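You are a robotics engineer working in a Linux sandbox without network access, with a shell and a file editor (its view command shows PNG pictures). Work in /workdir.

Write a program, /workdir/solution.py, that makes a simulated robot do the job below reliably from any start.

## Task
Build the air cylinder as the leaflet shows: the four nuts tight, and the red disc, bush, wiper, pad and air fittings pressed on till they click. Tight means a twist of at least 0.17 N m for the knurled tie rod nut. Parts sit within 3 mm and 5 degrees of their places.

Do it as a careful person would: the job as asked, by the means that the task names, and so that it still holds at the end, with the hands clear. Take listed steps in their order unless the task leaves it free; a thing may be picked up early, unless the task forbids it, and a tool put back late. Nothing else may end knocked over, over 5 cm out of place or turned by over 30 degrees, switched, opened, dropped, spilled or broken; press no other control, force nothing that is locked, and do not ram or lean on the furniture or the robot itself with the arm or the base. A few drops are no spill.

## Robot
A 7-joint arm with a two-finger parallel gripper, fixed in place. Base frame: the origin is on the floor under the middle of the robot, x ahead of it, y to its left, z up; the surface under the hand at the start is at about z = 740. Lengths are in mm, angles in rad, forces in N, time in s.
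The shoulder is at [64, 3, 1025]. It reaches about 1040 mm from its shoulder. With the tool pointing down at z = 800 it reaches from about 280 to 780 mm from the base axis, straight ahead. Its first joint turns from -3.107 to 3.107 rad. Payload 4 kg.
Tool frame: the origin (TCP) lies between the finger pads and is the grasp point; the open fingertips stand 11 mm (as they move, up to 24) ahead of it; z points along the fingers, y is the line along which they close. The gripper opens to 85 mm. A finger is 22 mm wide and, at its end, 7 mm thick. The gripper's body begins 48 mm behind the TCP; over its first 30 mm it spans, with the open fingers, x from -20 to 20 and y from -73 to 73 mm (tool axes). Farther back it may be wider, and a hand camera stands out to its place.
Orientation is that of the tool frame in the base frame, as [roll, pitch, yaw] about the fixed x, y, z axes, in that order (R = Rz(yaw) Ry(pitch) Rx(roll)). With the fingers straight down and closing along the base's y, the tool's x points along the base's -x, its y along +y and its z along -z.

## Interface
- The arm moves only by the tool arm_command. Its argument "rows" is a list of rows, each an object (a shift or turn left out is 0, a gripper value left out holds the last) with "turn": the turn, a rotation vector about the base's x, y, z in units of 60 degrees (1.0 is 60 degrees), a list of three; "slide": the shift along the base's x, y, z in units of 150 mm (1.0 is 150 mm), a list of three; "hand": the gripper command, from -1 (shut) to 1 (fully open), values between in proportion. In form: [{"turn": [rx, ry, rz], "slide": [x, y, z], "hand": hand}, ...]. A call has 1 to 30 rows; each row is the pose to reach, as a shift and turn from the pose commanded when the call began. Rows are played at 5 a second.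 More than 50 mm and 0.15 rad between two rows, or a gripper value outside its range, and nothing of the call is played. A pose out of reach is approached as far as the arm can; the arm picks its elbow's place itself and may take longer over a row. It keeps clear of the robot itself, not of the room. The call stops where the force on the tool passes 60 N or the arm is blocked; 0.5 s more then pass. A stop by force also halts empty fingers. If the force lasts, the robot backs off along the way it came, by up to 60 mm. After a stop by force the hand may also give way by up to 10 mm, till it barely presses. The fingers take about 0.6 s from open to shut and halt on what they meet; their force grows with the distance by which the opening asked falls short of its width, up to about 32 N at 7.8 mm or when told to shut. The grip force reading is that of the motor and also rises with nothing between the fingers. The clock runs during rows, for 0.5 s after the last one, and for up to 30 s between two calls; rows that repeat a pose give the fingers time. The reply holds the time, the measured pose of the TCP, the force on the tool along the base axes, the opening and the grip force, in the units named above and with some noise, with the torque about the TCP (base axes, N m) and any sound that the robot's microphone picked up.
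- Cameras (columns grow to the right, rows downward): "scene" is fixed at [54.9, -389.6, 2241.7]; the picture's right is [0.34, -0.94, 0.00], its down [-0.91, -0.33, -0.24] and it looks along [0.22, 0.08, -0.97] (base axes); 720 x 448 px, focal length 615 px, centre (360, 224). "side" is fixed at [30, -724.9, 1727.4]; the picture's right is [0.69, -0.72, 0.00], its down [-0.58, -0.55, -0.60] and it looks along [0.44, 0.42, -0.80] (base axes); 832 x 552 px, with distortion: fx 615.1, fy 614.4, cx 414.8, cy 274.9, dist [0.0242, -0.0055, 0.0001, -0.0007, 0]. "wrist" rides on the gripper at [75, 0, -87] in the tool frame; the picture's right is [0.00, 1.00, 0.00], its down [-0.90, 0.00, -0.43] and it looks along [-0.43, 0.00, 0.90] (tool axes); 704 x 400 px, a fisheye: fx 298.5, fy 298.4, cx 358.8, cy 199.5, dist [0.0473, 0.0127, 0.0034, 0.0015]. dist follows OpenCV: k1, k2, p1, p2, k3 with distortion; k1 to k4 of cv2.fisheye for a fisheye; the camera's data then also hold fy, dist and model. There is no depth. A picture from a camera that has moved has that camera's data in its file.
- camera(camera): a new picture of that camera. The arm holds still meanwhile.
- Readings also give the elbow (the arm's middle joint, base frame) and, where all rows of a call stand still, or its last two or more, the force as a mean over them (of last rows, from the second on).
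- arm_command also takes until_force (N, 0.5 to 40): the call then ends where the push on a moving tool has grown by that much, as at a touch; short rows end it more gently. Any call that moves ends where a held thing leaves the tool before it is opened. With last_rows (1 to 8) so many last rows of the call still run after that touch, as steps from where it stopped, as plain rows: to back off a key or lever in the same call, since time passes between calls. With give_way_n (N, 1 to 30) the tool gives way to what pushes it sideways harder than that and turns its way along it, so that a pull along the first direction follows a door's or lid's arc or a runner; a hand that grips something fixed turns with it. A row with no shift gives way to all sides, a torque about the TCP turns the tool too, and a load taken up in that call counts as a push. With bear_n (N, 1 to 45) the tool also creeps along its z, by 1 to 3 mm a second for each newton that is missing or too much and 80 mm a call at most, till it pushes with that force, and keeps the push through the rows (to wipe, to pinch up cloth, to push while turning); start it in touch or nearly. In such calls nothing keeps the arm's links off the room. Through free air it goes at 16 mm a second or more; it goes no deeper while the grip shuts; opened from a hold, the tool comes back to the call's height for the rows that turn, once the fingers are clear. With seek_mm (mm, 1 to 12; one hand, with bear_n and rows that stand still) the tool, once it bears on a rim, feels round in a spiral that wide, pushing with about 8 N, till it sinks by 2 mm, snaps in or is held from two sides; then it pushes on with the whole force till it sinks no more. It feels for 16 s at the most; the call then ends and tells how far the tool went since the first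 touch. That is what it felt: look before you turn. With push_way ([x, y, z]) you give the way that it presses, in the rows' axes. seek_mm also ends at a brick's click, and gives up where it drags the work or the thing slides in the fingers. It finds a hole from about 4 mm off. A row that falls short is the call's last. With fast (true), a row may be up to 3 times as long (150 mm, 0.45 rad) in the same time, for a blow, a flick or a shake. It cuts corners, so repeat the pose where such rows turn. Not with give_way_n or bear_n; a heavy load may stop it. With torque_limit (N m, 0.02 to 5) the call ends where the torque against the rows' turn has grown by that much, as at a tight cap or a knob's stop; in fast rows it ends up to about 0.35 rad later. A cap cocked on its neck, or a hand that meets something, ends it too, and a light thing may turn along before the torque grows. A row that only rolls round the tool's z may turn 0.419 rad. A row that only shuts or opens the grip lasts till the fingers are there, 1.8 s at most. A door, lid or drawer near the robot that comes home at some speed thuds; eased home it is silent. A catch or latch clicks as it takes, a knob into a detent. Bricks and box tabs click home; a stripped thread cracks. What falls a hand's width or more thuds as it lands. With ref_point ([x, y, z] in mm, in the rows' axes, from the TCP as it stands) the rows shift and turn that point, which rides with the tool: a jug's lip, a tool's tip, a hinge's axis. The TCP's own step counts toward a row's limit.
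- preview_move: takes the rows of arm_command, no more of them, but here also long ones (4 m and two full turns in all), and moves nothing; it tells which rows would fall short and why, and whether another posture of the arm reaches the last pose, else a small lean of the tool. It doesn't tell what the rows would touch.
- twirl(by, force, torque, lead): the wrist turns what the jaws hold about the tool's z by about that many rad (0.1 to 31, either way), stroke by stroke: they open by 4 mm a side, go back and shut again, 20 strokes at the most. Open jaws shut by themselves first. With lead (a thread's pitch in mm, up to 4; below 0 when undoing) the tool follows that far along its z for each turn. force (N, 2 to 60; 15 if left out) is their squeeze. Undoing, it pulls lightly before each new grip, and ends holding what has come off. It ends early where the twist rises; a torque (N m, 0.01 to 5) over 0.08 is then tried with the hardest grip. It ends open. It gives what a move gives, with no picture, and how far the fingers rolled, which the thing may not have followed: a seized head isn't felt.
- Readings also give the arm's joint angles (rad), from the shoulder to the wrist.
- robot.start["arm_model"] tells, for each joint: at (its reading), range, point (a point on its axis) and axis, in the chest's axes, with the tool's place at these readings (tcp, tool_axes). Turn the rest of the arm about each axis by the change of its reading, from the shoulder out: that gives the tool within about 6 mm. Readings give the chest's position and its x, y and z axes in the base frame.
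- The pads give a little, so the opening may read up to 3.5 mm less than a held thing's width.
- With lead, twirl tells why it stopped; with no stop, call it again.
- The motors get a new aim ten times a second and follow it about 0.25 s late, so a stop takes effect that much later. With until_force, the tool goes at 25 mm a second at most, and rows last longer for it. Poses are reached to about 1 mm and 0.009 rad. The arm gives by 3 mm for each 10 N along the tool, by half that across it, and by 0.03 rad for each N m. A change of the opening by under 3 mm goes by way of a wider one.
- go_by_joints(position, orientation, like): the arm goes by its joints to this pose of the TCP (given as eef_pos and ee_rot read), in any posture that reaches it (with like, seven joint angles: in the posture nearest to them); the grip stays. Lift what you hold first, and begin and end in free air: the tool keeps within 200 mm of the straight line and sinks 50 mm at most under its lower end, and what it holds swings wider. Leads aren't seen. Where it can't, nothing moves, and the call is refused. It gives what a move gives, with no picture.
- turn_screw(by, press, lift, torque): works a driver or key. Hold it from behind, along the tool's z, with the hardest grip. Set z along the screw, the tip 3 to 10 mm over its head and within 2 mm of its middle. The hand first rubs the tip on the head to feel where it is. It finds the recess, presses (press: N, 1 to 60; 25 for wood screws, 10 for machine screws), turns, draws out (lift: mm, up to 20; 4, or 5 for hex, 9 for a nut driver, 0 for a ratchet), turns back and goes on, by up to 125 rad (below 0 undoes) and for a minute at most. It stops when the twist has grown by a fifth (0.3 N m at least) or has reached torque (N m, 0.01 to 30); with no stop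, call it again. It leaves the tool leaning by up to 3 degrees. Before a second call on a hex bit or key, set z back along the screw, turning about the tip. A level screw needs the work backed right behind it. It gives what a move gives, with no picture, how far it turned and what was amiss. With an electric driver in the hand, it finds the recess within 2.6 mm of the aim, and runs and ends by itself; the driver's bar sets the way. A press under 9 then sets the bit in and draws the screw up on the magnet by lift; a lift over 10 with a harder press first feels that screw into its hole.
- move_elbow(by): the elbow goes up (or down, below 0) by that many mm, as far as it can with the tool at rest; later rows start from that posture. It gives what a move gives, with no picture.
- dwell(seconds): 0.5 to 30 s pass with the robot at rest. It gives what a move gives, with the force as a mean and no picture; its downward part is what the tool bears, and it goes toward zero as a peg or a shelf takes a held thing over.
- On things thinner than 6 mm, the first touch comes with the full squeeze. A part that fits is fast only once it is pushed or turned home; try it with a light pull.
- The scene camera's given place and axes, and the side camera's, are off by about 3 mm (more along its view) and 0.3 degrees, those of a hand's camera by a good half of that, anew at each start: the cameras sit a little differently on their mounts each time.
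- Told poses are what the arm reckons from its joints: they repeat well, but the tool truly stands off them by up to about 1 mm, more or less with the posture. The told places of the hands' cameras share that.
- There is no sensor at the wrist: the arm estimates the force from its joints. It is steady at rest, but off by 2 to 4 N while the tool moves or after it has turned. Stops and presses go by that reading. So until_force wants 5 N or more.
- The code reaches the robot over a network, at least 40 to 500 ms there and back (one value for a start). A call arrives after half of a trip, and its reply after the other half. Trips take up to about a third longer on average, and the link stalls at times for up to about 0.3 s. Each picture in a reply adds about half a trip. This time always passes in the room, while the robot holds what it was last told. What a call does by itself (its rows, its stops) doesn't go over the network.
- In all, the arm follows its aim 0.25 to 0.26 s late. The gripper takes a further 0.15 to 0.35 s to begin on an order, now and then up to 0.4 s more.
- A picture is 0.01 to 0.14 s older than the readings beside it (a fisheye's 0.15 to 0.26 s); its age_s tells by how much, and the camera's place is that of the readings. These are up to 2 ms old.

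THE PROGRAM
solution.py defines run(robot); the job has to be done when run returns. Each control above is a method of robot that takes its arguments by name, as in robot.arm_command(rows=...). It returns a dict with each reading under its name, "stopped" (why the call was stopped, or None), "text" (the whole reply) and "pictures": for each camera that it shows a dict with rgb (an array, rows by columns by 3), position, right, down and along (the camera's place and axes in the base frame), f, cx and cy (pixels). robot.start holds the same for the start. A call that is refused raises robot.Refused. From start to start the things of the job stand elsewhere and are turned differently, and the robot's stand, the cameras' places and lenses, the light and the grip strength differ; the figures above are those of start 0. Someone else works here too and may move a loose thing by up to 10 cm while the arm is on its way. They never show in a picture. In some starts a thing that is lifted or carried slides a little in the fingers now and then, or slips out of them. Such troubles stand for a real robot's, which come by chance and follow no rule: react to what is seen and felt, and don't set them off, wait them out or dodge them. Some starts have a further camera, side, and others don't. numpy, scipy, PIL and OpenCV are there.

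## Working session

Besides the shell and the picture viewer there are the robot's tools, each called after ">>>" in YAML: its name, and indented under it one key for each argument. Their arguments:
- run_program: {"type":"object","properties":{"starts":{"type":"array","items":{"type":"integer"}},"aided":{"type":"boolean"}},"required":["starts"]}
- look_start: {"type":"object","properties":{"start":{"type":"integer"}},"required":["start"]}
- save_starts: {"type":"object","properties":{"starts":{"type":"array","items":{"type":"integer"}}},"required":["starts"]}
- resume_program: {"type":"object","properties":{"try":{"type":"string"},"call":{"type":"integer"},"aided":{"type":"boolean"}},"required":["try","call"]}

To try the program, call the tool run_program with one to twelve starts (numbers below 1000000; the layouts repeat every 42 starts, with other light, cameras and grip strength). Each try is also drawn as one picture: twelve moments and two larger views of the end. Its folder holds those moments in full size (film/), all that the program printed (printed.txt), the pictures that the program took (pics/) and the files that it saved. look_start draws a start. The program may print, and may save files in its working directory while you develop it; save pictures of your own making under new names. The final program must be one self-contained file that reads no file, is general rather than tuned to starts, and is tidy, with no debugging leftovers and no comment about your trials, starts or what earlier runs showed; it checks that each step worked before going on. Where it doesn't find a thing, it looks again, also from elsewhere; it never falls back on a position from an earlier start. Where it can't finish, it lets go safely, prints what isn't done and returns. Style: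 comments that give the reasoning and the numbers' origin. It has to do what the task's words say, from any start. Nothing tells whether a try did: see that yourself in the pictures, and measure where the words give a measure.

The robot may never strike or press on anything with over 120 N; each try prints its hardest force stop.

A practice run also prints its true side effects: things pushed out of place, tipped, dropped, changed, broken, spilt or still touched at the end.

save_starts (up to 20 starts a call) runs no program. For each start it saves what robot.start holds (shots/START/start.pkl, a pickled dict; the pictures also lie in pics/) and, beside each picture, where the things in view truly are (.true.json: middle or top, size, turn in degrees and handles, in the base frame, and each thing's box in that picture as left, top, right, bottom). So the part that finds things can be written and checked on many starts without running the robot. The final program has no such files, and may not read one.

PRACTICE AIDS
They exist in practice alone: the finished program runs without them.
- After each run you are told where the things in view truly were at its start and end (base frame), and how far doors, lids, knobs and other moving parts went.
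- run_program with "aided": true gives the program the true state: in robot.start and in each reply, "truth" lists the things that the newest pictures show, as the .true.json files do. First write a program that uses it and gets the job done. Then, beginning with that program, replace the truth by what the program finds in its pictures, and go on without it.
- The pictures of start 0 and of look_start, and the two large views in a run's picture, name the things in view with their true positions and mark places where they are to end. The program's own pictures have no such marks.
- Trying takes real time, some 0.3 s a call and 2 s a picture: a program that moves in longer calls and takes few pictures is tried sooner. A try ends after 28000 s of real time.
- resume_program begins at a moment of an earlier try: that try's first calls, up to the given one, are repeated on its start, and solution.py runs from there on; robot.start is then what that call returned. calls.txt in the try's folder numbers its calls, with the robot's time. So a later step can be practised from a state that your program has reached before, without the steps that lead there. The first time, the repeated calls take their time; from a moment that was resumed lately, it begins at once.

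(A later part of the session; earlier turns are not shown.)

```bash
cd /workdir && sed -n 1100,1560p solution.py
```

```text
                                  within(cells, 130, 300, (220, 0)))[1]
        # The rails and the block; then the fixture's plate, its clamps, the base and its lug.
        self.low = [Solid(rail, (12, 124), 0, 8), Solid(other, (12, 124), 0, 8),
                    Solid(block, (30, 113), 0, 22), Solid(fixture, (64, 84), 0, 10),
                    Solid(fixture, (60, 13), 0, 22), Solid(fixture, (40, 40), 0, 32),
                    Solid(fixture * Pose([0, 55, 0]), (13, 15), 0, 32)]
        # The sheet leans back by half a radian and stands 260 mm high.
        self.tall = [Solid(self.leaflet * Pose([0, 0, 0], rot([0, 0.46, 0])) * Pose([27, 0, 0]),
                           (30, 222), 0, 310)]
        self.tall += [Solid(fixture * Pose([x, y, 0]), [4], 0, 131) for x, y in TIE_RODS]
        self.mat = self._mat_outline(chart)

    def _mat_outline(self, chart):
        labels, _ = ndimage.label(ndimage.binary_opening(chart.plan("mat", 4) > 0.7, iterations=4))
        mat = labels == np.bincount(labels[labels > 0]).argmax()
        corners = self.fixture.into(chart.points[mat])
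        return np.percentile(corners, 0.05, 0), np.percentile(corners, 99.95, 0)

    def chart(self, views, centre=None, half=(360, 720)):
        centre = self.fixture.out([60, 0, 0]) if centre is None else centre
        return Chart(views, Pose(centre, rot(UP * heading(self.fixture.axes[:, 0]))), half)

    def open_mat(self, points, margin=0.0):
        """Whether points are over the mat and not behind the leaflet, whose drawings mislead."""
        p, q = self.fixture.into(points)[..., :2], self.leaflet.into(points)
        return (np.all((p > self.mat[0][:2] + margin) & (p < self.mat[1][:2] - margin), -1)
                & ~((q[..., 0] > -margin) & (abs(q[..., 1]) < 215 + margin)))

    def supports(self):
        return self.low + [solid for item in self.built.values() for solid in item.solids]

    def floor(self, point):
        """The spot under a point, or just over it, at which a thing would rest."""
        tops = [solid.pose.pos[2] + solid.half[-1] for solid in self.supports()
                if solid.gap(at_height(point, solid.pose.pos[2])) < 0]
        return at_height(point, max([self.z] + [top for top in tops if top < point[2] + 20]))

    def solids(self):
        parts = self.items + list(self.built.values())
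        return self.low + self.tall + [solid for item in parts for solid in item.solids]

    def obstacles(self, but=None, under=200):
        """What the hand keeps off. Loose parts tip over, and tie rods would pass between the
        points of its cloud, so both get a margin. So much room under the cylinder's overhangs
        counts as solid, so that the way straight up is always free."""
        loose = [solid for item in self.items if item is not but for solid in item.solids]
        return (self.low + [solid.grown(3, 0) for solid in loose + self.tall]
                + [solid.grown(0, under) for item in self.built.values() for solid in item.solids])

    def sight(self, item, eye):
        """By how much, from 0 to 12 mm, the line from an eye to a part clears the cylinder."""
        solids = [solid for built in self.built.values() for solid in built.solids]
        line = np.linspace(item.middle + 30 * unit(eye - item.middle), eye, 40)
        return max(0, gap_to(solids, line, 12).min())

    def screen(self, views, z, loose=()):
        """Rules out the pixels where the cylinder or these parts hide things at this height."""
        for item in [*self.built.values(), *loose]:
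            points = item.pose.out(item.shape.cloud)
            for view in views if points[:, 2].max() > z + 5 else []:
                view.hide(points[points[:, 2] > z])

    def fit(self, shape, pose, views):
        """The item at about this pose."""
        middle = pose.out(UP * shape.height / 2)
        floor = self.floor(pose.out(UP * shape.balance))[2]
        guesses = [pose, Pose(at_height(pose.pos, floor - shape.lowest(pose.axis)), pose.axes)]
        if shape is HEAD or abs(pose.axis[2]) < 0.5:
            guesses += [guesses[1].turned(UP * (a + b), middle)
                        for a in np.arange(-2, 3) * (0.03 if shape in (HEAD, ROD) else 0.1)
                        for b in np.arange(4 if shape is HEAD else 1) * np.pi / 2]
            if shape is ROD:  # its shaft may rest on something
                guesses += [guess.turned(swing(guess.axis, UP) * share, guess.out(UP * 18))
                            for guess in guesses[2:] for share in (0.05, 0.1, 0.15, 0.2)]
        elif shape is SEAL:  # it may hang over a rail in any direction
            guesses += [shape.resting(at_height(middle, self.z), rot(level(a) * 0.16) @ UP)
                        for a in np.arange(12) * np.pi / 6]
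        pose = refine(shape, best_guess(shape, guesses, NUDGES, views), views, (5, 5, 2), 0.1)
        if not shape.flat or abs(pose.axis[2]) < 0.3:
            return Item(shape, self.at_rest(shape, pose, views), views)
        # A ring's tilt shows badly in pictures, so the ways in which it can rest are favoured.
        fits = [(0.15, Item(shape, pose, views))]
        for kind in range(3):
            rest = self.ring_rests(shape, pose)[kind][0]
            rest = refine(shape, best_guess(shape, [rest], NUDGES, views), views, (5, 5, .05), 5e-4)
            rest, error = self.ring_rests(shape, rest)[kind]
            if error < 4:
                fits.append((0.04 * max(0, error + 1), Item(shape, rest, views)))
        return max(fits, key=lambda fit: fit[1].score - fit[0])[1]

    def ring_rests(self, shape, pose):
        """A ring at this spot lying on the mat, lying on the nearest support, and leaning on its
        edge; each with the mm by which the spot is wrong for that."""
        middle = pose.out(UP * shape.height / 2)
        spot = at_height(middle, self.z)
        solid = min(self.low, key=lambda solid: solid.gap(spot + UP * 4))
        p = solid.pose.into(spot)[:2]
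        beyond = abs(p) - solid.half[:2]
        gap = norm(np.maximum(beyond, 0)) + min(0, beyond.max())
        away = solid.pose.axes[:, :2] @ unit(np.sign(p) * np.maximum(beyond - min(0, gap - 1), 0))
        tilts = np.linspace(0.05, 1.2, 116)
        run = shape.radius * np.cos(tilts) + gap - shape.height / 2 * np.sin(tilts)
        tilt = tilts[np.argmin(abs(run * np.tan(tilts) - 2 * solid.half[2]))]
        top = self.floor(middle - away * max(0, gap + 2))[2]
        return [(shape.resting(spot), shape.radius - 1 - gap),
                (shape.resting(at_height(spot, top)), gap),
                (shape.resting(spot, UP * np.cos(tilt) + away * np.sin(tilt)),
                 max(-gap, gap + 2 - shape.radius))]

    def fit_lying(self, shape, pose, views):
        """As fit, for a small part on its side. That is nearly square, so a chart may be quite
        wrong about its direction."""
        middle = pose.out(UP * shape.height / 2)
        turned = sorted((pose.turned(UP * k * np.pi / 16, middle) for k in range(2, 31)),
                        key=lambda guess: -likeness(shape, guess, views, NUDGES).max())
        return max((self.fit(shape, guess, views) for guess in [pose] + turned[:2]),
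                   key=lambda item: item.score)

    def fit_tumbled(self, shape, pose, views):
        """As fit, for a part that has fallen and may lean on something at any slant."""
        spot = self.floor(pose.out(UP * shape.height / 2))
        shifts = vec(*[(x, y, z) for x in range(-10, 11, 2) for y in range(-10, 11, 2)
                       for z in (-8, -4, 0, 4, 8)])
        rough = [best_guess(shape, [shape.resting(spot, rot(level(a) * tilt) @ UP)
                                    for a in np.arange(12) * np.pi / 6], shifts, views)
                 for tilt in (np.arange(0.3, 1.6, 0.3) if shape.flat else np.arange(0.4, 3, 0.4))]
        items = [Item(shape, pose, views)]
        for guess in rough:
            item = Item(shape, refine(shape, guess, views, (5, 5, 5), 0.2), views)
            points = item.pose.out(shape.cloud)
            gaps, heights = gap_to(self.solids(), points), points[:, 2]
            propped = gaps[heights > item.middle[2] - 4].min() < 4
            if propped and np.minimum(gaps, heights - self.z)[heights < item.middle[2]].min() < 4:
                items.append(item)
        return max(items, key=lambda item: item.score)

    def nearest_rest(self, shape, pose):
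        """The pose into which a part settles from this one on a level floor."""
        axis = max((rot(UP * heading(pose.axis)) @ axis for axis in shape.attitudes()),
                   key=lambda axis: axis @ pose.axis)
        middle, floor = pose.out(UP * shape.height / 2), self.floor(pose.out(UP * shape.balance))
        rest = shape.resting(at_height(middle, floor[2]), axis)
        rest.axes = (rot(swing(pose.axis, axis)) @ pose.axes if abs(axis[2]) > 0.5 else
                     rot(UP * heading(axis)) @ rot([0, np.arccos(axis[2]), 0]))
        return rest

    def at_rest(self, shape, pose, views):
        """A part that rests about as it would on a level floor does so exactly, unless there is
        something to lean on. That sharpens the fit."""
        rest, middle = self.nearest_rest(shape, pose), UP * shape.height / 2
        may_lean = gap_to(self.low, rest.out(shape.cloud) * [1, 1, 0] + UP * self.z).min() < 3
        if may_lean and (angle_between(rest.axis, pose.axis) > 0.2
                         or abs(rest.out(middle) - pose.out(middle))[2] > 4):
            return pose
        swivel = 0.1 if abs(rest.axis[2]) < 0.5 else 5e-4  # only a lying part's axis can vary
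        return refine(shape, rest, views, (5, 5, 0.05), (swivel, 5e-4))

    def known(self, shape):
        return [item for item in self.items if item.shape is shape]

    def missing(self, shape):
        return shape.count - sum(i.shape is shape for i in self.items + list(self.built.values()))

    def take_stock(self, views):
        self.items, chart = [], self.chart(views)
        for shape in PARTS:
            if self.missing(shape):
                self.find(chart, shape)
        if not self.first_views:
            self.first_items, self.first_views = list(self.items), views

    def recheck(self, item, views, afresh):
        """Fits an item anew to close views. If the newest doesn't bear it out, the part is sought
        afresh in that view alone, since it may have been moved; None if it isn't there either."""
        fresh = self.fit(item.shape, item.pose, views)
        if item.shape.stubby and not fresh.lying:
            other = self.fit(item.shape, fresh.overturned(), views)
            fresh = other if other.score > fresh.score + 0.17 else fresh  # less may be shadow
        newest = likeness(item.shape, fresh.pose, views[-1:], cluttered=len(views) > 1)[0]
        if standing_nut(item.shape, fresh.pose) and socket_shows(fresh.pose, views[-1:]):
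            newest += 0.35  # before the black plate, its outline is lost
        doubt = newest < (0.3 if fresh.lying else 0.5)
        self.items.remove(item)
        if doubt or afresh:
            found = self.find(self.chart(views[-1:], self.floor(item.middle), (110, 110)),
                              item.shape, 1)
            if found:
                return found[0]
        self.items.append(item if doubt else fresh)
        return None if doubt else fresh

    def find(self, chart, shape, count=None, least=0.55):
        """Adds the missing parts of this shape from the chart. Upright ones are by far the most
        usual, so other attitudes are only tried where those don't convince, and count less."""
        count, found = count or self.missing(shape), []
        where = self.open_mat(chart.points)
        taken = [solid for solid in self.solids() if solid not in self.low]
        # Merit is the fit's score and half the chart's, 1.5 at best, and 0.3 for a nut's socket.
        # A small part that has fallen may pass for upright on its head, so more is asked of it.
        enough = (1.25 if self.first_views and shape.stubby else 1.05) + 0.3 * (shape is NUT)
        fits = self.fit, self.fit_lying if shape.stubby else self.fit, self.fit
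        passes = list(zip(shape.attitudes(), fits, (0, 0.3 * shape.flat, 0.15)))
        passes += [(UP, self.fit_tumbled, 0.1)] * (shape.flat or shape.stubby)
        for axis, fit, handicap in passes:
            tried = 0
            for score, pose in sightings(chart, shape, axis, where):
                if tried > 2 * count + 1 or sum(merit > enough for merit, _ in found) >= count:
                    break
                spot = self.floor(pose.out(UP * shape.balance))
                pose = pose.shifted(UP * (spot - chart.frame.pos))
                views = best_views(chart.views, shape, pose)
                if views and is_free(shape, pose, taken):
                    # The black plate's edges pass for nuts in a chart, and would use the tries up.
                    unlikely = standing_nut(shape, pose) and not socket_shows(pose, views, 6)
                    tried += 0.2 if unlikely else 1
                    if fit != self.fit_tumbled or gap_to(self.supports(), spot) < shape.radius + 10:
                        item = fit(shape, pose, views)
                        found.append((item.score + 0.5 * score - handicap - self.doubt(item), item))
            if sum(merit > enough for merit, _ in found) >= count:
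                break
        added = []
        for merit, item in sorted(found, key=lambda fit: -fit[0]):
            if merit > least and len(added) < count and is_free(shape, item.pose, self.solids()):
                added.append(item)
                self.items.append(item)
        return added

    def doubt(self, item):
        """What speaks against a sighting: it has proved wrong before, it is a black part where
        the block and the base have their dark holes, it lies sunk in a support, or the place
        looked so without the part. A standing nut's socket speaks for it, its lack against."""
        def count_near(items, reach):
            return sum(norm(other.middle - item.middle) < reach
                       for other in items if other.shape is item.shape)
        on_top = 15 < self.floor(item.middle)[2] - self.z < 40
        doubt = 0.2 * count_near(self.refuted, 15) + 0.5 * (on_top and item.shape is NUT)
        if standing_nut(item.shape, item.pose):
            doubt += -0.3 if socket_shows(item.pose, item.views) else 0.3
        if item.pose.axis[2] < 0.9 and not item.shape.flat and gap_to(self.low, item.middle) < 3:
            doubt += 0.3
        elsewhere = count_near(self.first_items, np.inf) - count_near(self.first_items, 40)
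        if elsewhere == item.shape.count:
            views = best_views(self.first_views, item.shape, item.pose)
            doubt += likeness(item.shape, item.pose, views)[0]
        return doubt


def is_free(shape, pose, solids):
    """Whether a part at this pose keeps out of the solids, but for the error of a rough fit."""
    core = np.outer(np.arange(7, max(8, shape.height), 4), UP)
    return gap_to(solids, pose.out(core)).min() > 0 and np.mean(
        gap_to(solids, pose.out(shape.cloud)) < -1) < 0.3


# ---------------------------------------------------------------------------------------------
# Looking round, picking up and putting down
# ---------------------------------------------------------------------------------------------

PLAY = 12.0  # the fingers open by so much more than a part's width
LINK = 50.0  # half the thickness of the arm


def pitch_of(held):
    """How far a held part's axis is turned from the hand's, about the closing line. Above 0,
    the camera is on the hand's lower side once the part is upright."""
    return np.arctan2(-held.axis[0], -held.axis[2])


def by_its_ends(held):
    return abs(held.axis[1]) > 0.7


def crowding(gap):
    """What it costs to pass things this closely. Fits are good to 2 mm, so more overlap is out."""
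    return 0.25 * max(0, 7 - gap) + 6 * max(0, -gap) if gap > -2 else np.inf


class Handler(Arm):
    """The arm together with what it has seen. `shape` is the part in the fingers, if any, and
    `held` its pose in the tool's frame."""

    def __init__(self, robot):
        super().__init__(robot)
        self.mount, self.mat_tone = np.zeros(12), mat_tone(robot.start["pictures"]["wrist"])
        self.bench = self.shape = self.held = self.picked_at = self.lost_at = None
        self.bad_grips = []

    def look(self):
        picture = self.call("camera", camera="wrist")["pictures"]["wrist"]
        return View(picture, self.tool, self.opening, self.mount, self.mat_tone)

    def overlook(self, bearing, radius, height=360):
        """The tool's pose from which the camera looks straight down on that place."""
        axes = hand_axes(bearing + np.pi / 2) @ rot([0, 0.445, 0])
        return Pose(self.polar(bearing, radius, BENCH + height) - axes @ CAMERA.pos, axes)

    def aloft(self, radius, height, yaw):
        """A pose in free air near by. Beyond a bearing of 1.2 the elbow nears the camera's mast."""
        bearing = np.clip(self.bearing(self.tool.pos), -1.2, 1.2)
        return Pose(self.polar(bearing, radius, BENCH + height), hand_axes(bearing + yaw))

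    def survey(self, radius):
        """Pictures along a half circle, 145 mm apart, so that every place shows in several."""
        views = []
        for bearing in np.radians(np.arange(-96, 97, 16)) * (1 if self.aim.pos[1] < 0 else -1):
            if self.bench:
                self.travel(self.made_safe(self.overlook(bearing, radius), hand_cloud(85)), 85)
            else:
                self.follow(self.arc(self.overlook(bearing, radius)), 85)
            views.append(self.look())
        return views

    def get_bearings(self):
        """Finds the fixture, calibrates the camera on it, and charts the bench and the parts."""
        if not self.straighten(self.aloft(400, 360, np.pi / 2)):
            self.follow(self.arc(self.aloft(440, 360, 0)))
            self.straighten(self.aim)
        for radius in (520, 440):
            views = self.survey(radius)
            self.mount[6:] = np.mean([view.offset for view in views], 0)
            chart = Chart(views, Pose([400, 0, BENCH]), (450, 800))
            score, fixture = chart.best(fixture_pattern, 130, 16, np.arange(-1.5, 1.51, 0.1))
            if score > 0.45:
                break
        else:
            raise Setback("the fixture was not found")
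        # Seen from all sides, the camera's own offset can be told from the fixture's.
        yaws = self.bearing(fixture.pos) + vec(2.7, 1.4, 0, -1.4, -2.7)
        self.follow(self.arc(Pose(fixture.out(UP * 250), hand_axes(yaws[0]))))
        close = []
        for yaw in yaws:
            self.follow(self.arc(Pose(fixture.out(UP * 175), hand_axes(yaw))))
            close.append(self.look())
        fixture, self.mount, screws = calibrate(close, fixture, self.mount, False)
        if screws < 6:
            raise Setback("the fixture's screws were not found")
        # Pictures can't tell the bench's height from the camera's; the lug's top (32) is felt.
        on_lug = fixture * Pose([0, PORT + 7, 32 + tip_ahead(0)], hand_axes(np.pi / 2))
        self.follow(self.arc(on_lug.backed(120)), 0)
        self.move(on_lug.backed(12), 25)
        if self.touch(on_lug.backed(-8)):
            fixture = fixture.shifted(UP * (self.tool.pos - on_lug.pos))
        self.move(on_lug.backed(120), 25)
        fixture, self.mount, _ = calibrate(close, fixture, self.mount, True)
        for view in views:
            view.remount(self.mount)
        self.bench = Bench(Pose(fixture.pos, rot(UP * heading(fixture.axes[:, 0]))), views)
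        stand = Solid(Pose(at_height(self.shoulder, BENCH)), [100], 0, 350)  # the robot's own
        self.bench.tall.append(stand)
        self.bench.take_stock(views)

    def cloud(self, opening):
        """Points of the hand and its load, which is taken as slid down to the fingertips."""
        if not self.shape:
            return hand_cloud(opening)
        slide = np.clip(self.shape.height - self.shape.tips - 12, 0, 15)
        return np.r_[hand_cloud(opening), self.held.out(self.shape.cloud - UP * slide)]

    def made_safe(self, pose, cloud):
        """The pose, drawn into the arm's reach and raised until the cloud is 15 mm clear. The
        wrist is freest 450 mm from the shoulder, in the middle of its range."""
        solids = self.bench.obstacles()
        for _ in range(40):
            points, wrist = pose.out(cloud), self.wrist(pose)
            short = 450 - self.radius(wrist)
            if self.posture(pose, 0.06) is None and abs(short) > 60:
                pose = pose.shifted(10 * level(self.bearing(wrist)) * np.sign(short))
            elif min(gap_to(solids, points).min(), points[:, 2].min() - self.bench.z - 20,
                     gap_to(solids, self.links(pose)).min() - LINK) < 15:
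                pose = pose.shifted(12 * UP)
            else:
                break
        return pose

    def drawn_out(self, pose, cloud):
        """The pose, drawn back along the fingers until the cloud is under no overhang."""
        for _ in range(12):
            gaps = [gap_to(self.bench.obstacles(under=z), pose.out(cloud)) for z in (0, 200)]
            if not np.any((gaps[1] < 4) & (gaps[0] > gaps[1] + 10)):
                break
            pose = pose.backed(10)
        return pose

    def travel(self, end, opening=None):
        """Goes over everything on the way, but no higher: a part that slips out falls less far."""
        cloud = np.r_[self.cloud(self.opening), hand_cloud(opening or self.opening)]
        first, last = (self.drawn_out(pose, cloud) for pose in (self.aim, end))
        way, low = [first] + self.arc(last, first), min(first.pos[2], last.pos[2])
        if self.shape:
            way[1:-1] = [Pose(at_height(pose.pos, low), pose.axes) for pose in way[1:-1]]
        way = [self.made_safe(pose, cloud) for pose in self.eased(way)]
        need = ndimage.maximum_filter1d([pose.pos[2] for pose in way], 3)
        hump = np.minimum(np.maximum.accumulate(need), np.maximum.accumulate(need[::-1])[::-1])
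        way = [self.made_safe(Pose(at_height(pose.pos, z), pose.axes), cloud)
               for pose, z in zip(way, hump)]
        poses = [self.aim]
        for pose in [first, *way, last, end]:
            if norm(pose.pos - poses[-1].pos) + norm(pose.turn_to(poses[-1])) > 1e-3:
                poses += self.line(pose, start=poses[-1])
        self.follow(poses[1:] or poses, opening)

    def tidy_posture(self):
        """The elbow drifts sideways as the arm swings round, and the wrist may have bent over to
        its wrong side. Both cost reach. Turning the wrist back takes a wider swing than the robot
        will make with a load."""
        sideways = level(self.bearing(self.wrist(self.tool)) + np.pi / 2)
        if abs((self.elbow - self.shoulder) @ sideways) > 110 or self.joints[5] < 0:
            self.travel(self.aloft(440, 290, 0))
            if not self.straighten(self.aim) and self.shape:
                self.put_down()

    def search_near(self, place, shape):
        """Looks round a place from three sides: on the head, on the base, and on the bench."""
        bench, views = self.bench, []
        bearing, radius = self.bearing(place), np.clip(self.radius(place), 380, 600)
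        for side, out in ((-100, -50), (0, 70), (100, -50)):
            pose = self.overlook(bearing + side / radius, radius + out, 320)
            self.travel(self.made_safe(pose, hand_cloud(85)), 85)
            views.append(self.look())
        levels = [(bench.fixture.out(UP * height), (90, 110)) for height in (118, 32)
                  if norm(bench.fixture.into(place)[:2]) < 150]
        for centre, half in levels + [(at_height(place, bench.z), (240, 240))]:
            bench.screen(views, centre[2], bench.items)
            if bench.missing(shape):
                bench.find(bench.chart(views, centre, half), shape, least=0.7)

    def search_bench(self, radius, _):
        views = self.survey(radius)
        self.bench.screen(views, self.bench.z)
        self.bench.take_stock(views)

    def locate(self, shape):
        """A loose part of this shape. Where one is lost, looks where it was last, then over the
        whole bench, then round the fixture, then over the bench from nearer and from farther."""
        bench, near, wide = self.bench, self.search_near, self.search_bench
        if self.lost_at is not None or not bench.known(shape):
            for search, where in ((near, self.lost_at), (wide, 520), (near, bench.fixture.pos),
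                                  (wide, 400), (wide, 600)):
                if where is not None and bench.missing(shape):
                    search(where, shape)
        self.lost_at = None
        if not bench.known(shape):
            raise Defeat(f"the {shape.name} is nowhere to be seen")
        return min(bench.known(shape),
                   key=lambda item: (item.lying, norm(item.middle - self.tool.pos)))

    def hand_cost(self, tool, openings, solids, back=0):
        """The crowding of the hand on its way to a pose from so far back; inf if it can't be.
        The fingertips may come right down to the bench, the rest of the hand should not."""
        cloud = np.concatenate([hand_cloud(opening) for opening in openings])
        heights = tool.out(cloud)[:, 2] - self.bench.z
        if heights.min() < -1 or any(self.posture(tool.backed(b)) is None for b in (0, back)):
            return np.inf
        gap = min(heights[cloud[:, 2] < -10].min() - 3,
                  gap_to(solids, self.links(tool)).min() - LINK - 10)
        for distance in range(0, back + 1, 10):
            if crowding(gap) < np.inf:
                gap = min(gap, gap_to(solids, tool.backed(distance).out(cloud), 8).min())
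        return crowding(gap)

    def raising(self, item, tool):
```

```bash
cd /workdir && sed -n 1560,1960p solution.py
```

```text
    def raising(self, item, tool):
        """Tool poses that stand the lying rod up while its heavy foot stays on the bench."""
        foot, turn, poses = item.pose.out(UP * 16), swing(item.pose.axis, UP), []
        for share in np.linspace(0, 1, 20)[1:]:
            rod = item.pose.turned(turn * share, foot)
            lift = self.bench.floor(foot)[2] + 4 * share - rod.pos[2] - ROD.lowest(rod.axis)
            poses.append(tool.turned(turn * share, foot).shifted(UP * lift))
        return poses

    def plan_grip(self, item, misfit_of):
        """The best grip, if any: one that suits the fitting, else one that comes near it, with
        room for the hand, the part in view on the way in, little lean, little turning, and
        unlike those that have failed."""
        shape, choices = item.shape, []
        for lean in np.radians([0, *range(9, 64, 6)]):
            for tool in [*item.grips(lean), *item.grips(-lean)] if lean else item.grips(0.0):
                misfit = misfit_of(tool.inverse() * item.pose, 0.06)
                cost = (12 + 6 * misfit) * (misfit > 0) + lean + 0.3 * norm(self.aim.turn_to(tool))
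                cost += 3 * sum(abs(bad.axes[:, 1] @ tool.axes[:, 1]) > 0.93
                                for bad in self.bad_grips if norm(bad.pos - tool.pos) < 8)
                if shape is ROD and item.lying and misfit:  # only carried: it must balance
                    cost += 0.3 * abs(item.pose.into(tool.out(UP * 17))[2] - ROD.balance) + 7 * lean
                choices.append((cost, misfit, tool))
        best, solids = (np.inf, None), self.bench.obstacles(item, 0)
        openings = shape.width, shape.width + PLAY
        for cost, misfit, tool in sorted(choices, key=lambda choice: choice[0]):
            if cost >= best[0]:
                break
            # Where there is room under a thin ring, the fingertips reach past it.
            for deeper in (2, 0) if shape.flat else (0,):
                grip = tool.backed(-deeper)
                total = cost + 0.8 * (not deeper) + self.hand_cost(grip, openings, solids, 60)
                for back in (25, 95) if total < best[0] else ():
                    total += 0.2 * (12 - self.bench.sight(item, grip.backed(back).out(CAMERA.pos)))
                if shape is ROD and item.lying and not misfit and total < best[0]:
                    total += max(self.hand_cost(pose, openings[:1], solids)
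                                 for pose in self.raising(item, grip)[::2])
                if total < best[0]:
                    best = total, grip
        return best[1]

    def make_room(self, item):
        """Takes the nearest neighbour of a part away, or else pushes the part itself."""
        def any_grip(*_):
            return 1.0
        cloud = item.pose.out(item.shape.cloud)
        gaps = {other: gap_to(other.solids, cloud).min() for other in self.bench.items}
        for other in sorted(gaps, key=gaps.get):
            if other is not item and gaps[other] < 35 and self.plan_grip(other, any_grip):
                self.pick(other, any_grip)
                return self.put_down()
        self.shove(item)
        self.miss(item, "can't be reached")

    def shove(self, item):
        """Pushes a part that the fingers can't get round toward the open, if there is a way."""
        bench, best = self.bench, (np.inf, None, None)
        solids, cloud = bench.obstacles(item), item.pose.out(item.shape.cloud) + 3 * UP
        for way in heading(bench.fixture.axes[:, 0]) + np.arange(16) * np.pi / 8:
            push = level(way) * 70
            gaps = [gap_to(solids, cloud + push * share).min() for share in np.linspace(0, 1, 12)]
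            if min(gaps) < min(gaps[0], 1) - 1.5 or not bench.open_mat(item.middle + push, 40):
                continue
            room = min(50, gap_to(solids, at_height(item.middle + push, bench.z + 4)))
            behind = item.middle + level(way) * (((cloud - item.middle) @ level(way)).min() - 11)
            for yaw in (way + np.pi / 2, way - np.pi / 2):
                for lean in [(x, y, 0) for x in (0, 0.5, -0.5) for y in (0, 0.5, -0.5)]:
                    start = Pose(at_height(behind, cloud[:, 2].min() + 8 * norm(lean)),
                                 hand_axes(yaw, lean)).backed(tip_ahead(0))
                    cost = norm(lean) - 0.05 * room + 0.01 * abs(self.radius(behind + push) - 480)
                    if cost < best[0]:
                        cost += max(self.hand_cost(start.shifted(push * share), [0], solids, 45)
                                    for share in np.linspace(0, 1, 5))
                    if cost < best[0]:
                        best = cost, start, push
        _, start, push = best
        if start:
            self.travel(start.backed(45), 0)
            self.touch(start)
            self.touch(self.aim.shifted(push), 8)
            self.touch(self.aim.backed(45), 10)

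    def miss(self, item, why):
        self.bench.items.remove(item)
        self.lost_at = item.middle
        raise Setback(f"the {item.shape.name} {why}")

    def look_closer(self, item, views, afresh=False):
        view = self.look()
        self.bench.screen([view], item.middle[2], set(self.bench.items) - {item})
        seen = self.bench.recheck(item, views + [view], afresh)
        if seen is None:
            self.bench.refuted.append(item)
            self.miss(item, "is not where it was")
        return seen, list(seen.views)

    def close_in(self, item, misfit_of):
        """Looks at a part from afar and from just before the grip; gives it and the grip. Seen
        aslant, a small part looks alike any way up, so one that fell is first seen from above.
        So is one under the head's overhang, which may hide it from the later looks."""
        shape, views, pose = item.shape, [], None
        opening = shape.width + PLAY
        if (item.lying and shape is not ROD or shape.stubby and item not in self.bench.first_items
                or not self.bench.sight(item, item.middle + 200 * UP)):
            out, height = at_height(item.middle - self.bench.fixture.pos, 0), item.middle[2] - BENCH
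            eye = item.middle + unit(out) * max(0, 150 - height - norm(out))  # past the overhang
            pose = self.overlook(self.bearing(eye), self.radius(eye), height + 190)
            self.travel(self.made_safe(pose, hand_cloud(opening)), opening)
            item, views = self.look_closer(item, views, afresh=True)
        for count in range(7):
            grip = self.plan_grip(item, misfit_of)
            if grip is None:
                self.make_room(item)
                raise Setback(f"the {shape.name} is hemmed in")
            near = grip.backed(14 + (shape.width if item.lying else shape.height - shape.tips))
            slack = max(1, count - 2)  # some parts' fits keep wavering a little
            if count and (norm(pose.turn_to(near)) < 0.15 * slack
                          and norm(near.pos - pose.pos) < 6 * slack):
                return item, grip
            pose = near if count else self.made_safe(near.backed(70), hand_cloud(opening))
            if not count or norm(self.aim.turn_to(pose)) > 0.3:
                self.travel(pose, opening)
            elif self.touch(pose, 10):
                self.bad_grips.append(grip)
                self.move(self.aim.backed(30), 15)
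                self.miss(item, "could not be got at")
            if views and not self.bench.sight(item, self.tool.out(CAMERA.pos)):
                continue
            before, (item, views) = item, self.look_closer(item, views)
            if shape.stubby and norm(item.middle - before.middle) > 15:
                raise Setback(f"the {shape.name} has moved")
        self.miss(item, "can't be made out")

    def pick(self, item, misfit_of):
        """Grips and lifts a part. The opening tells whether it is in the fingers; the pads give
        by up to 3.5 mm."""
        item, grip = self.close_in(item, misfit_of)
        shape, before = item.shape, self.aim
        trouble = self.touch(grip) and norm(grip.pos - self.tool.pos) > 2.5
        if not trouble:
            # Well short of the width gives the full force, and the fingers don't snap shut on a
            # slip. On a lying part the pads may cover its widest band.
            self.set_opening(shape.width - 14)
            trouble = not shape.width - 3.5 < self.opening < 2 * shape.radius + 2.5
        if trouble:
            on_neck = shape is NUT and item.pose.axis[2] > 0.9 and 14 < self.opening < 18
            self.set_opening(shape.width + PLAY)
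            self.move(before)
            if on_neck:
                item.pose = item.overturned()
                raise Setback("a nut stands on its head")
            if any(norm(bad.pos - grip.pos) < 30 for bad in self.bad_grips):
                self.shove(item)
            self.bad_grips.append(grip)
            self.miss(item, "could not be got between the fingers")
        self.bench.items.remove(item)
        self.shape, self.held = shape, squeezed(shape, self.tool.inverse() * item.pose)
        self.picked_at = item.middle
        if shape is ROD and item.lying and not misfit_of(self.held):
            self.follow(self.raising(item, self.aim))
        else:
            self.move(self.aim.backed(30), 15)

    def check_hold(self):
        """Measures the held part's pose anew. It may be where it was gripped, have slid down, or
        have turned as well. The freer a fit, the better it scores by chance, so it must win by
        more. The rod's long outline leaves little to chance."""
        shape, view, tool = self.shape, self.look(), self.tool
        pose, pads = tool * self.held, tool.out(UP * (tip_ahead(shape.width) - 3))
        drops = -np.outer(np.arange(-6, shape.height - shape.tips), UP)
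        turned = [pose.turned(tool.axes[:, 1] * pitch, pads)
                  for pitch in np.arange(-6, 7) * min(0.08, 2.5 / shape.height)]
        # A shift along the line of sight hardly shows, so it is taken to be small.
        across = np.outer(np.arange(-10, 11), unit(np.cross(pads - view.pos, tool.axes[:, 1])))
        fits = []
        for guesses, shifts, spread, tilt, lead in (([pose], drops[6:7], (1, 0.3, 0.3), 0.004, 0),
                                                    ([pose], drops[8:], (0.3, 0.3, 2), 0.004, 0.12),
                                                    (turned, across, (2, 0.3, 2), 0.1, 0.3)):
            guess = best_guess(shape, guesses, shifts, [view], True)
            fit = refine(shape, guess, [view], spread, tilt, (2.5, 1.5), tool.axes)
            score = likeness(shape, fit, [view], cluttered=True)[0]
            fits.append((score - lead * (0.4 if shape is ROD else 1), tool.inverse() * fit))
        score, held = max(fits, key=lambda fit: fit[0])
        if score < 0.25 or shape is NUT and not socket_shows(tool * held, [view]):
            self.put_down()
            raise Setback(f"the {shape.name} hangs askew in the fingers")
        self.held = held

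    def ways_down(self):
        """(cost, lean of the hand) for putting the held part down, the best first. Let go at half
        the slant that would topple it, it comes to stand; else it is laid on its side."""
        shape, pitch = self.shape, pitch_of(self.held)
        if by_its_ends(self.held):
            return [(0, 0)]
        toppling = np.arctan2(shape.bands[0][1], shape.balance)
        lying = np.arccos(shape.attitudes()[:2][-1][2])
        leans = np.clip([pitch, pitch - np.sign(pitch) * lying, *np.linspace(-1, 1, 13)], -1, 1)
        slants = abs(pitch - leans)
        return sorted(zip(np.where(slants < toppling / 2, 10 * slants / toppling,
                                   12 + 10 * abs(slants - lying)), leans))

    def regrip_cost(self, lying, solids):
        """The crowding of the leaning grip that the held part needs next if it is laid there."""
        item, opening = Item(self.shape, lying, []), self.shape.width + PLAY
        return min([8] + [self.hand_cost(grip, [opening], solids, 60)
                          for grip in [*item.grips(0.85), *item.grips(-0.85)]
                          if grip.axis @ lying.axis < 0])

    def free_place(self):
        """A tool pose that has the held part on free mat, within easy reach and away from the
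        bench's edge. A part that is laid down lies crosswise, as suits a leaning grip."""
        bench, shape, solids = self.bench, self.shape, self.bench.obstacles()
        spots = bench.fixture.out([(x, y, 0) for x in range(-240, 400, 20)
                                   for y in range(-600, 600, 20)])
        room = np.minimum(gap_to(solids, spots + 4 * UP), gap_to(bench.tall, spots + 90 * UP) - 20)
        easy = 120 * np.cos(pitch_of(self.held)) ** 2  # a leaning hand has a narrower reach
        cost = (np.maximum(0, shape.radius + 50 - room) + 0.08 * norm(spots - self.tool.pos)
                + np.maximum(0, abs(self.radius(spots) - 470) - easy)
                + 30 * ~bench.open_mat(spots, 130)
                + 1e3 * ~bench.open_mat(spots, 50 + shape.radius))
        load = self.held.out(shape.cloud)
        best = np.inf, None
        for way_cost, lean in self.ways_down():
            for k in np.argsort(cost)[:120:6] if way_cost < best[0] else []:
                for yaw in np.arange(12) * np.pi / 6:
                    axes = hand_axes(yaw, [0, lean, 0])
                    part = shape.resting(spots[k], axes @ self.held.axis)
                    tool = Pose(part.pos - axes @ self.held.pos, axes)
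                    tips = tool.out([(x, 0, tip_ahead(shape.width)) for x in (-11, 11)])
                    tool = tool.shifted(UP * max(0, bench.z - tips[:, 2].min()))
                    total = (way_cost + 0.05 * cost[k] + 0.3 * norm(self.aim.turn_to(tool))
                             + 3 * abs(part.axis @ level(self.bearing(spots[k]))))
                    if total < best[0]:
                        total += self.hand_cost(tool, [shape.width + PLAY], solids, 60)
                        total += crowding(gap_to(solids, tool.out(load)).min() - 15)
                    if total < best[0] and abs(part.axis[2]) < 0.8:
                        total += self.regrip_cost(bench.nearest_rest(shape, part), solids)
                    if total < best[0]:
                        best = total, tool
        if best[1] is None:
            raise Defeat(f"there is no room to put the {shape.name} down")
        return best[1]

    def put_down(self):
        place = self.free_place()
        self.travel(place.shifted(UP * 35))
        self.touch(place.shifted(-UP * 6))
        shape = self.shape
        rest = self.bench.nearest_rest(shape, self.tool * self.held)
        self.bench.items.append(Item(shape, rest, []))
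        self.let_go()
        self.move(self.aim.backed(shape.height - shape.tips + 15), 25)

    def let_go(self):
        self.set_opening(self.shape.width + PLAY - 2)
        self.shape = self.held = None


def squeezed(shape, held):
    """A part's pose in the hand once the flat pads have centred and squared it. A round part's
    y is laid along the closing line."""
    if by_its_ends(held):
        return held
    point = held.out(UP * (shape.tips + shape.grip[1]) / 2)
    held = held.turned(swing(held.axis, held.axis * [1, 0, 1]), point).shifted([0, -point[1], 0])
    if (shape.flat or shape is BARREL) and held.axis[2] > 0:  # these fit either way up
        held = held.turned(vec(0, np.pi, 0), held.out(UP * shape.height / 2))
    if shape.round:
        held.axes = rot([0, np.arctan2(held.axis[0], held.axis[2]), 0])
    return held


# ---------------------------------------------------------------------------------------------
# Building the cylinder
# ---------------------------------------------------------------------------------------------

class Step:
    """One part's way into the cylinder. Heights are those of its foot over the bench: hover is
    clear of all that it must pass, at entry the fit gets close, at release it is let go, and at
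    seat it is home. Parts that go deep down the rod are let go where the palm nearly meets the
    rod's end, and slide the rest. Within pitches, the hand has room to lean while fitting it."""

    def __init__(self, shape, hover, entry, release, seat, spot=(0, 0), pitches=(-0.1, 0.1),
                 swerve=0):
        self.shape, self.spot, self.pitches, self.swerve = shape, spot, pitches, swerve
        self.hover, self.entry, self.release, self.seat = hover, entry, release, seat

    def misfit(self, held, margin=0.0):
        """0 if the part can be fitted as it is held, else the more, the worse the grip."""
        pitch = pitch_of(held)
        if by_its_ends(held):
            return 2.0
        if self.shape is HEAD and held.axes[0, 1] < -0.5:
            return 0.1  # the camera would end toward the robot, where the last joint stops
        if self.shape is ROD and held.into(UP * 17)[2] < ROD.tips - 3:
            return 1.0  # held so low, the hand would meet the tie rods
        return max(0, self.pitches[0] + margin - pitch, pitch + margin - self.pitches[1])


# The leaflet's order. The rod's end is at 164, its shoulder at 149, the tie rods' ends at 131.
INSIDE = [Step(SEAL, 140, 42, 38, 32), Step(ROD, 128, 42, 27, 27, pitches=(-1.2, 1.2)),
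          Step(BLUE, 174, 100, 96, 48), Step(BROWN, 174, 100, 96, 56),
          Step(RED, 174, 149, 96, 62), Step(YELLOW, 174, 149, 95, 70),
          Step(BARREL, 174, 70, 45, 36), Step(HEAD, 174, 123, 94, 94)]
NUTS = [Step(NUT, 140, 131, 125, 118, spot) for spot in TIE_RODS]
# These are let go 4 mm short and then pressed home: the jolt of a click in a stiff grip can spring
# the part below. The base's port is beside the head, so that fitting comes in aslant from outside.
OUTSIDE = [Step(BUSH, 174, 149, 118, 114), Step(WIPER, 174, 149, 142, 138),
           Step(PAD, 174, 164, 155, 151),
           Step(FITTING, 130, 118, 112, 109, (0, -PORT), pitches=(-0.65, 0.65)),
           Step(FITTING, 70, 32, 26, 23, (0, PORT), pitches=(0.28, 0.7), swerve=25)]
CLICKING = (RED, BUSH, WIPER, PAD, FITTING)
SLIDING = (BLUE, BROWN, RED, YELLOW, BARREL)
SET_DOWN = (SEAL, ROD, HEAD, NUT)  # these are lowered until they are felt to rest


class Builder(Handler):
    """`way_out` is the place to which the hand goes back from its work on the cylinder. `holds`
    keeps for each fitted part how it was gripped: the tool's pose, and its own in the tool."""

    def __init__(self, robot):
        super().__init__(robot)
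        self.way_out, self.holds, self.pulled_off = None, {}, set()
        self.jobs = [(action, step) for action, steps in (
            (self.fit, INSIDE + NUTS), (self.tighten, NUTS), (self.retighten, NUTS),
            (self.fit, OUTSIDE)) for step in steps]

    def build(self):
        """Tries each job until it works, putting right what each setback leaves."""
        failures, upset = Counter(), False
        while self.jobs:
            job = action, step = self.jobs[0]
            try:
                if upset:
                    self.recover(step)
                action(step)
                self.jobs.remove(job)
                upset = False
            except Setback as setback:
                failures[job] += 1
                upset = True
                if failures[job] == 10:
                    raise
                print(f"Trying again to {action.__name__} the {step.shape.name}: {setback}.")

    def recover(self, step):
        """Finds out whether the part is still held. If it fell over its place, it may be on."""
        self.set_opening(self.opening_asked)
        if self.shape and self.opening < self.shape.width - 6:
            here = self.tool.out(self.held.pos)
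            back = self.picked_at - here  # a slip is told up to a second late
            self.lost_at = here + unit(back) * min(norm(back) / 2, 140) * (self.way_out is None)
            self.withdraw()
            over = norm(self.place(step, 0).into(here)[:2]) < 30
            if over and (self.turn_rod(0) if step.shape is ROD else self.inspect(step, 0.45)):
                self.lost_at = None
                self.note_built(step)
        self.back_out()
        self.tidy_posture()

    def note_built(self, step):
        self.bench.built[step] = Item(step.shape, self.place(step, step.seat), [])

    def fit(self, step):
        """Puts a part in and sees to it that it is home. The click tells that, or the height at
        which it was felt to stop; what has slid or been screwed down is looked at."""
        shape = step.shape
        if step not in self.bench.built:
            self.fetch(step)
            self.insert(step)
            self.note_built(step)
            if shape is NUT:
                self.run_down(step, step.release)
            self.withdraw()
            if shape in (ROD, HEAD):
                return
            if self.loose() and not self.pops:
                self.press_home(step, 0)
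        for attempt in range(8):
            self.withdraw()
            if self.pops:
                self.undo()
            if shape in CLICKING and not self.loose():
                return
            # What is threaded on the rod can't have got away, so a poor likeness will do for it.
            off = self.inspect(step, 0.25 if shape.bore else 0.45)
            if off is None and not shape.bore:
                self.lost_at = self.bench.built.pop(step).middle
                raise Setback(f"the {shape.name} has fallen off")
            if shape not in CLICKING and off is None:
                raise Setback(f"the {shape.name} can't be seen on the cylinder")
            if shape not in CLICKING and is_home(off):
                return
            if shape in (BLUE, BROWN):
                self.coax_ring(step, off, attempt % 2 == 1)
            elif shape is NUT:
                self.reach_nut(step, step.seat + off.pos[2])
                self.run_down(step, step.seat + off.pos[2])
            else:
                self.press_home(step, attempt + 1)
        raise Setback(f"the {shape.name} does not go home")
```

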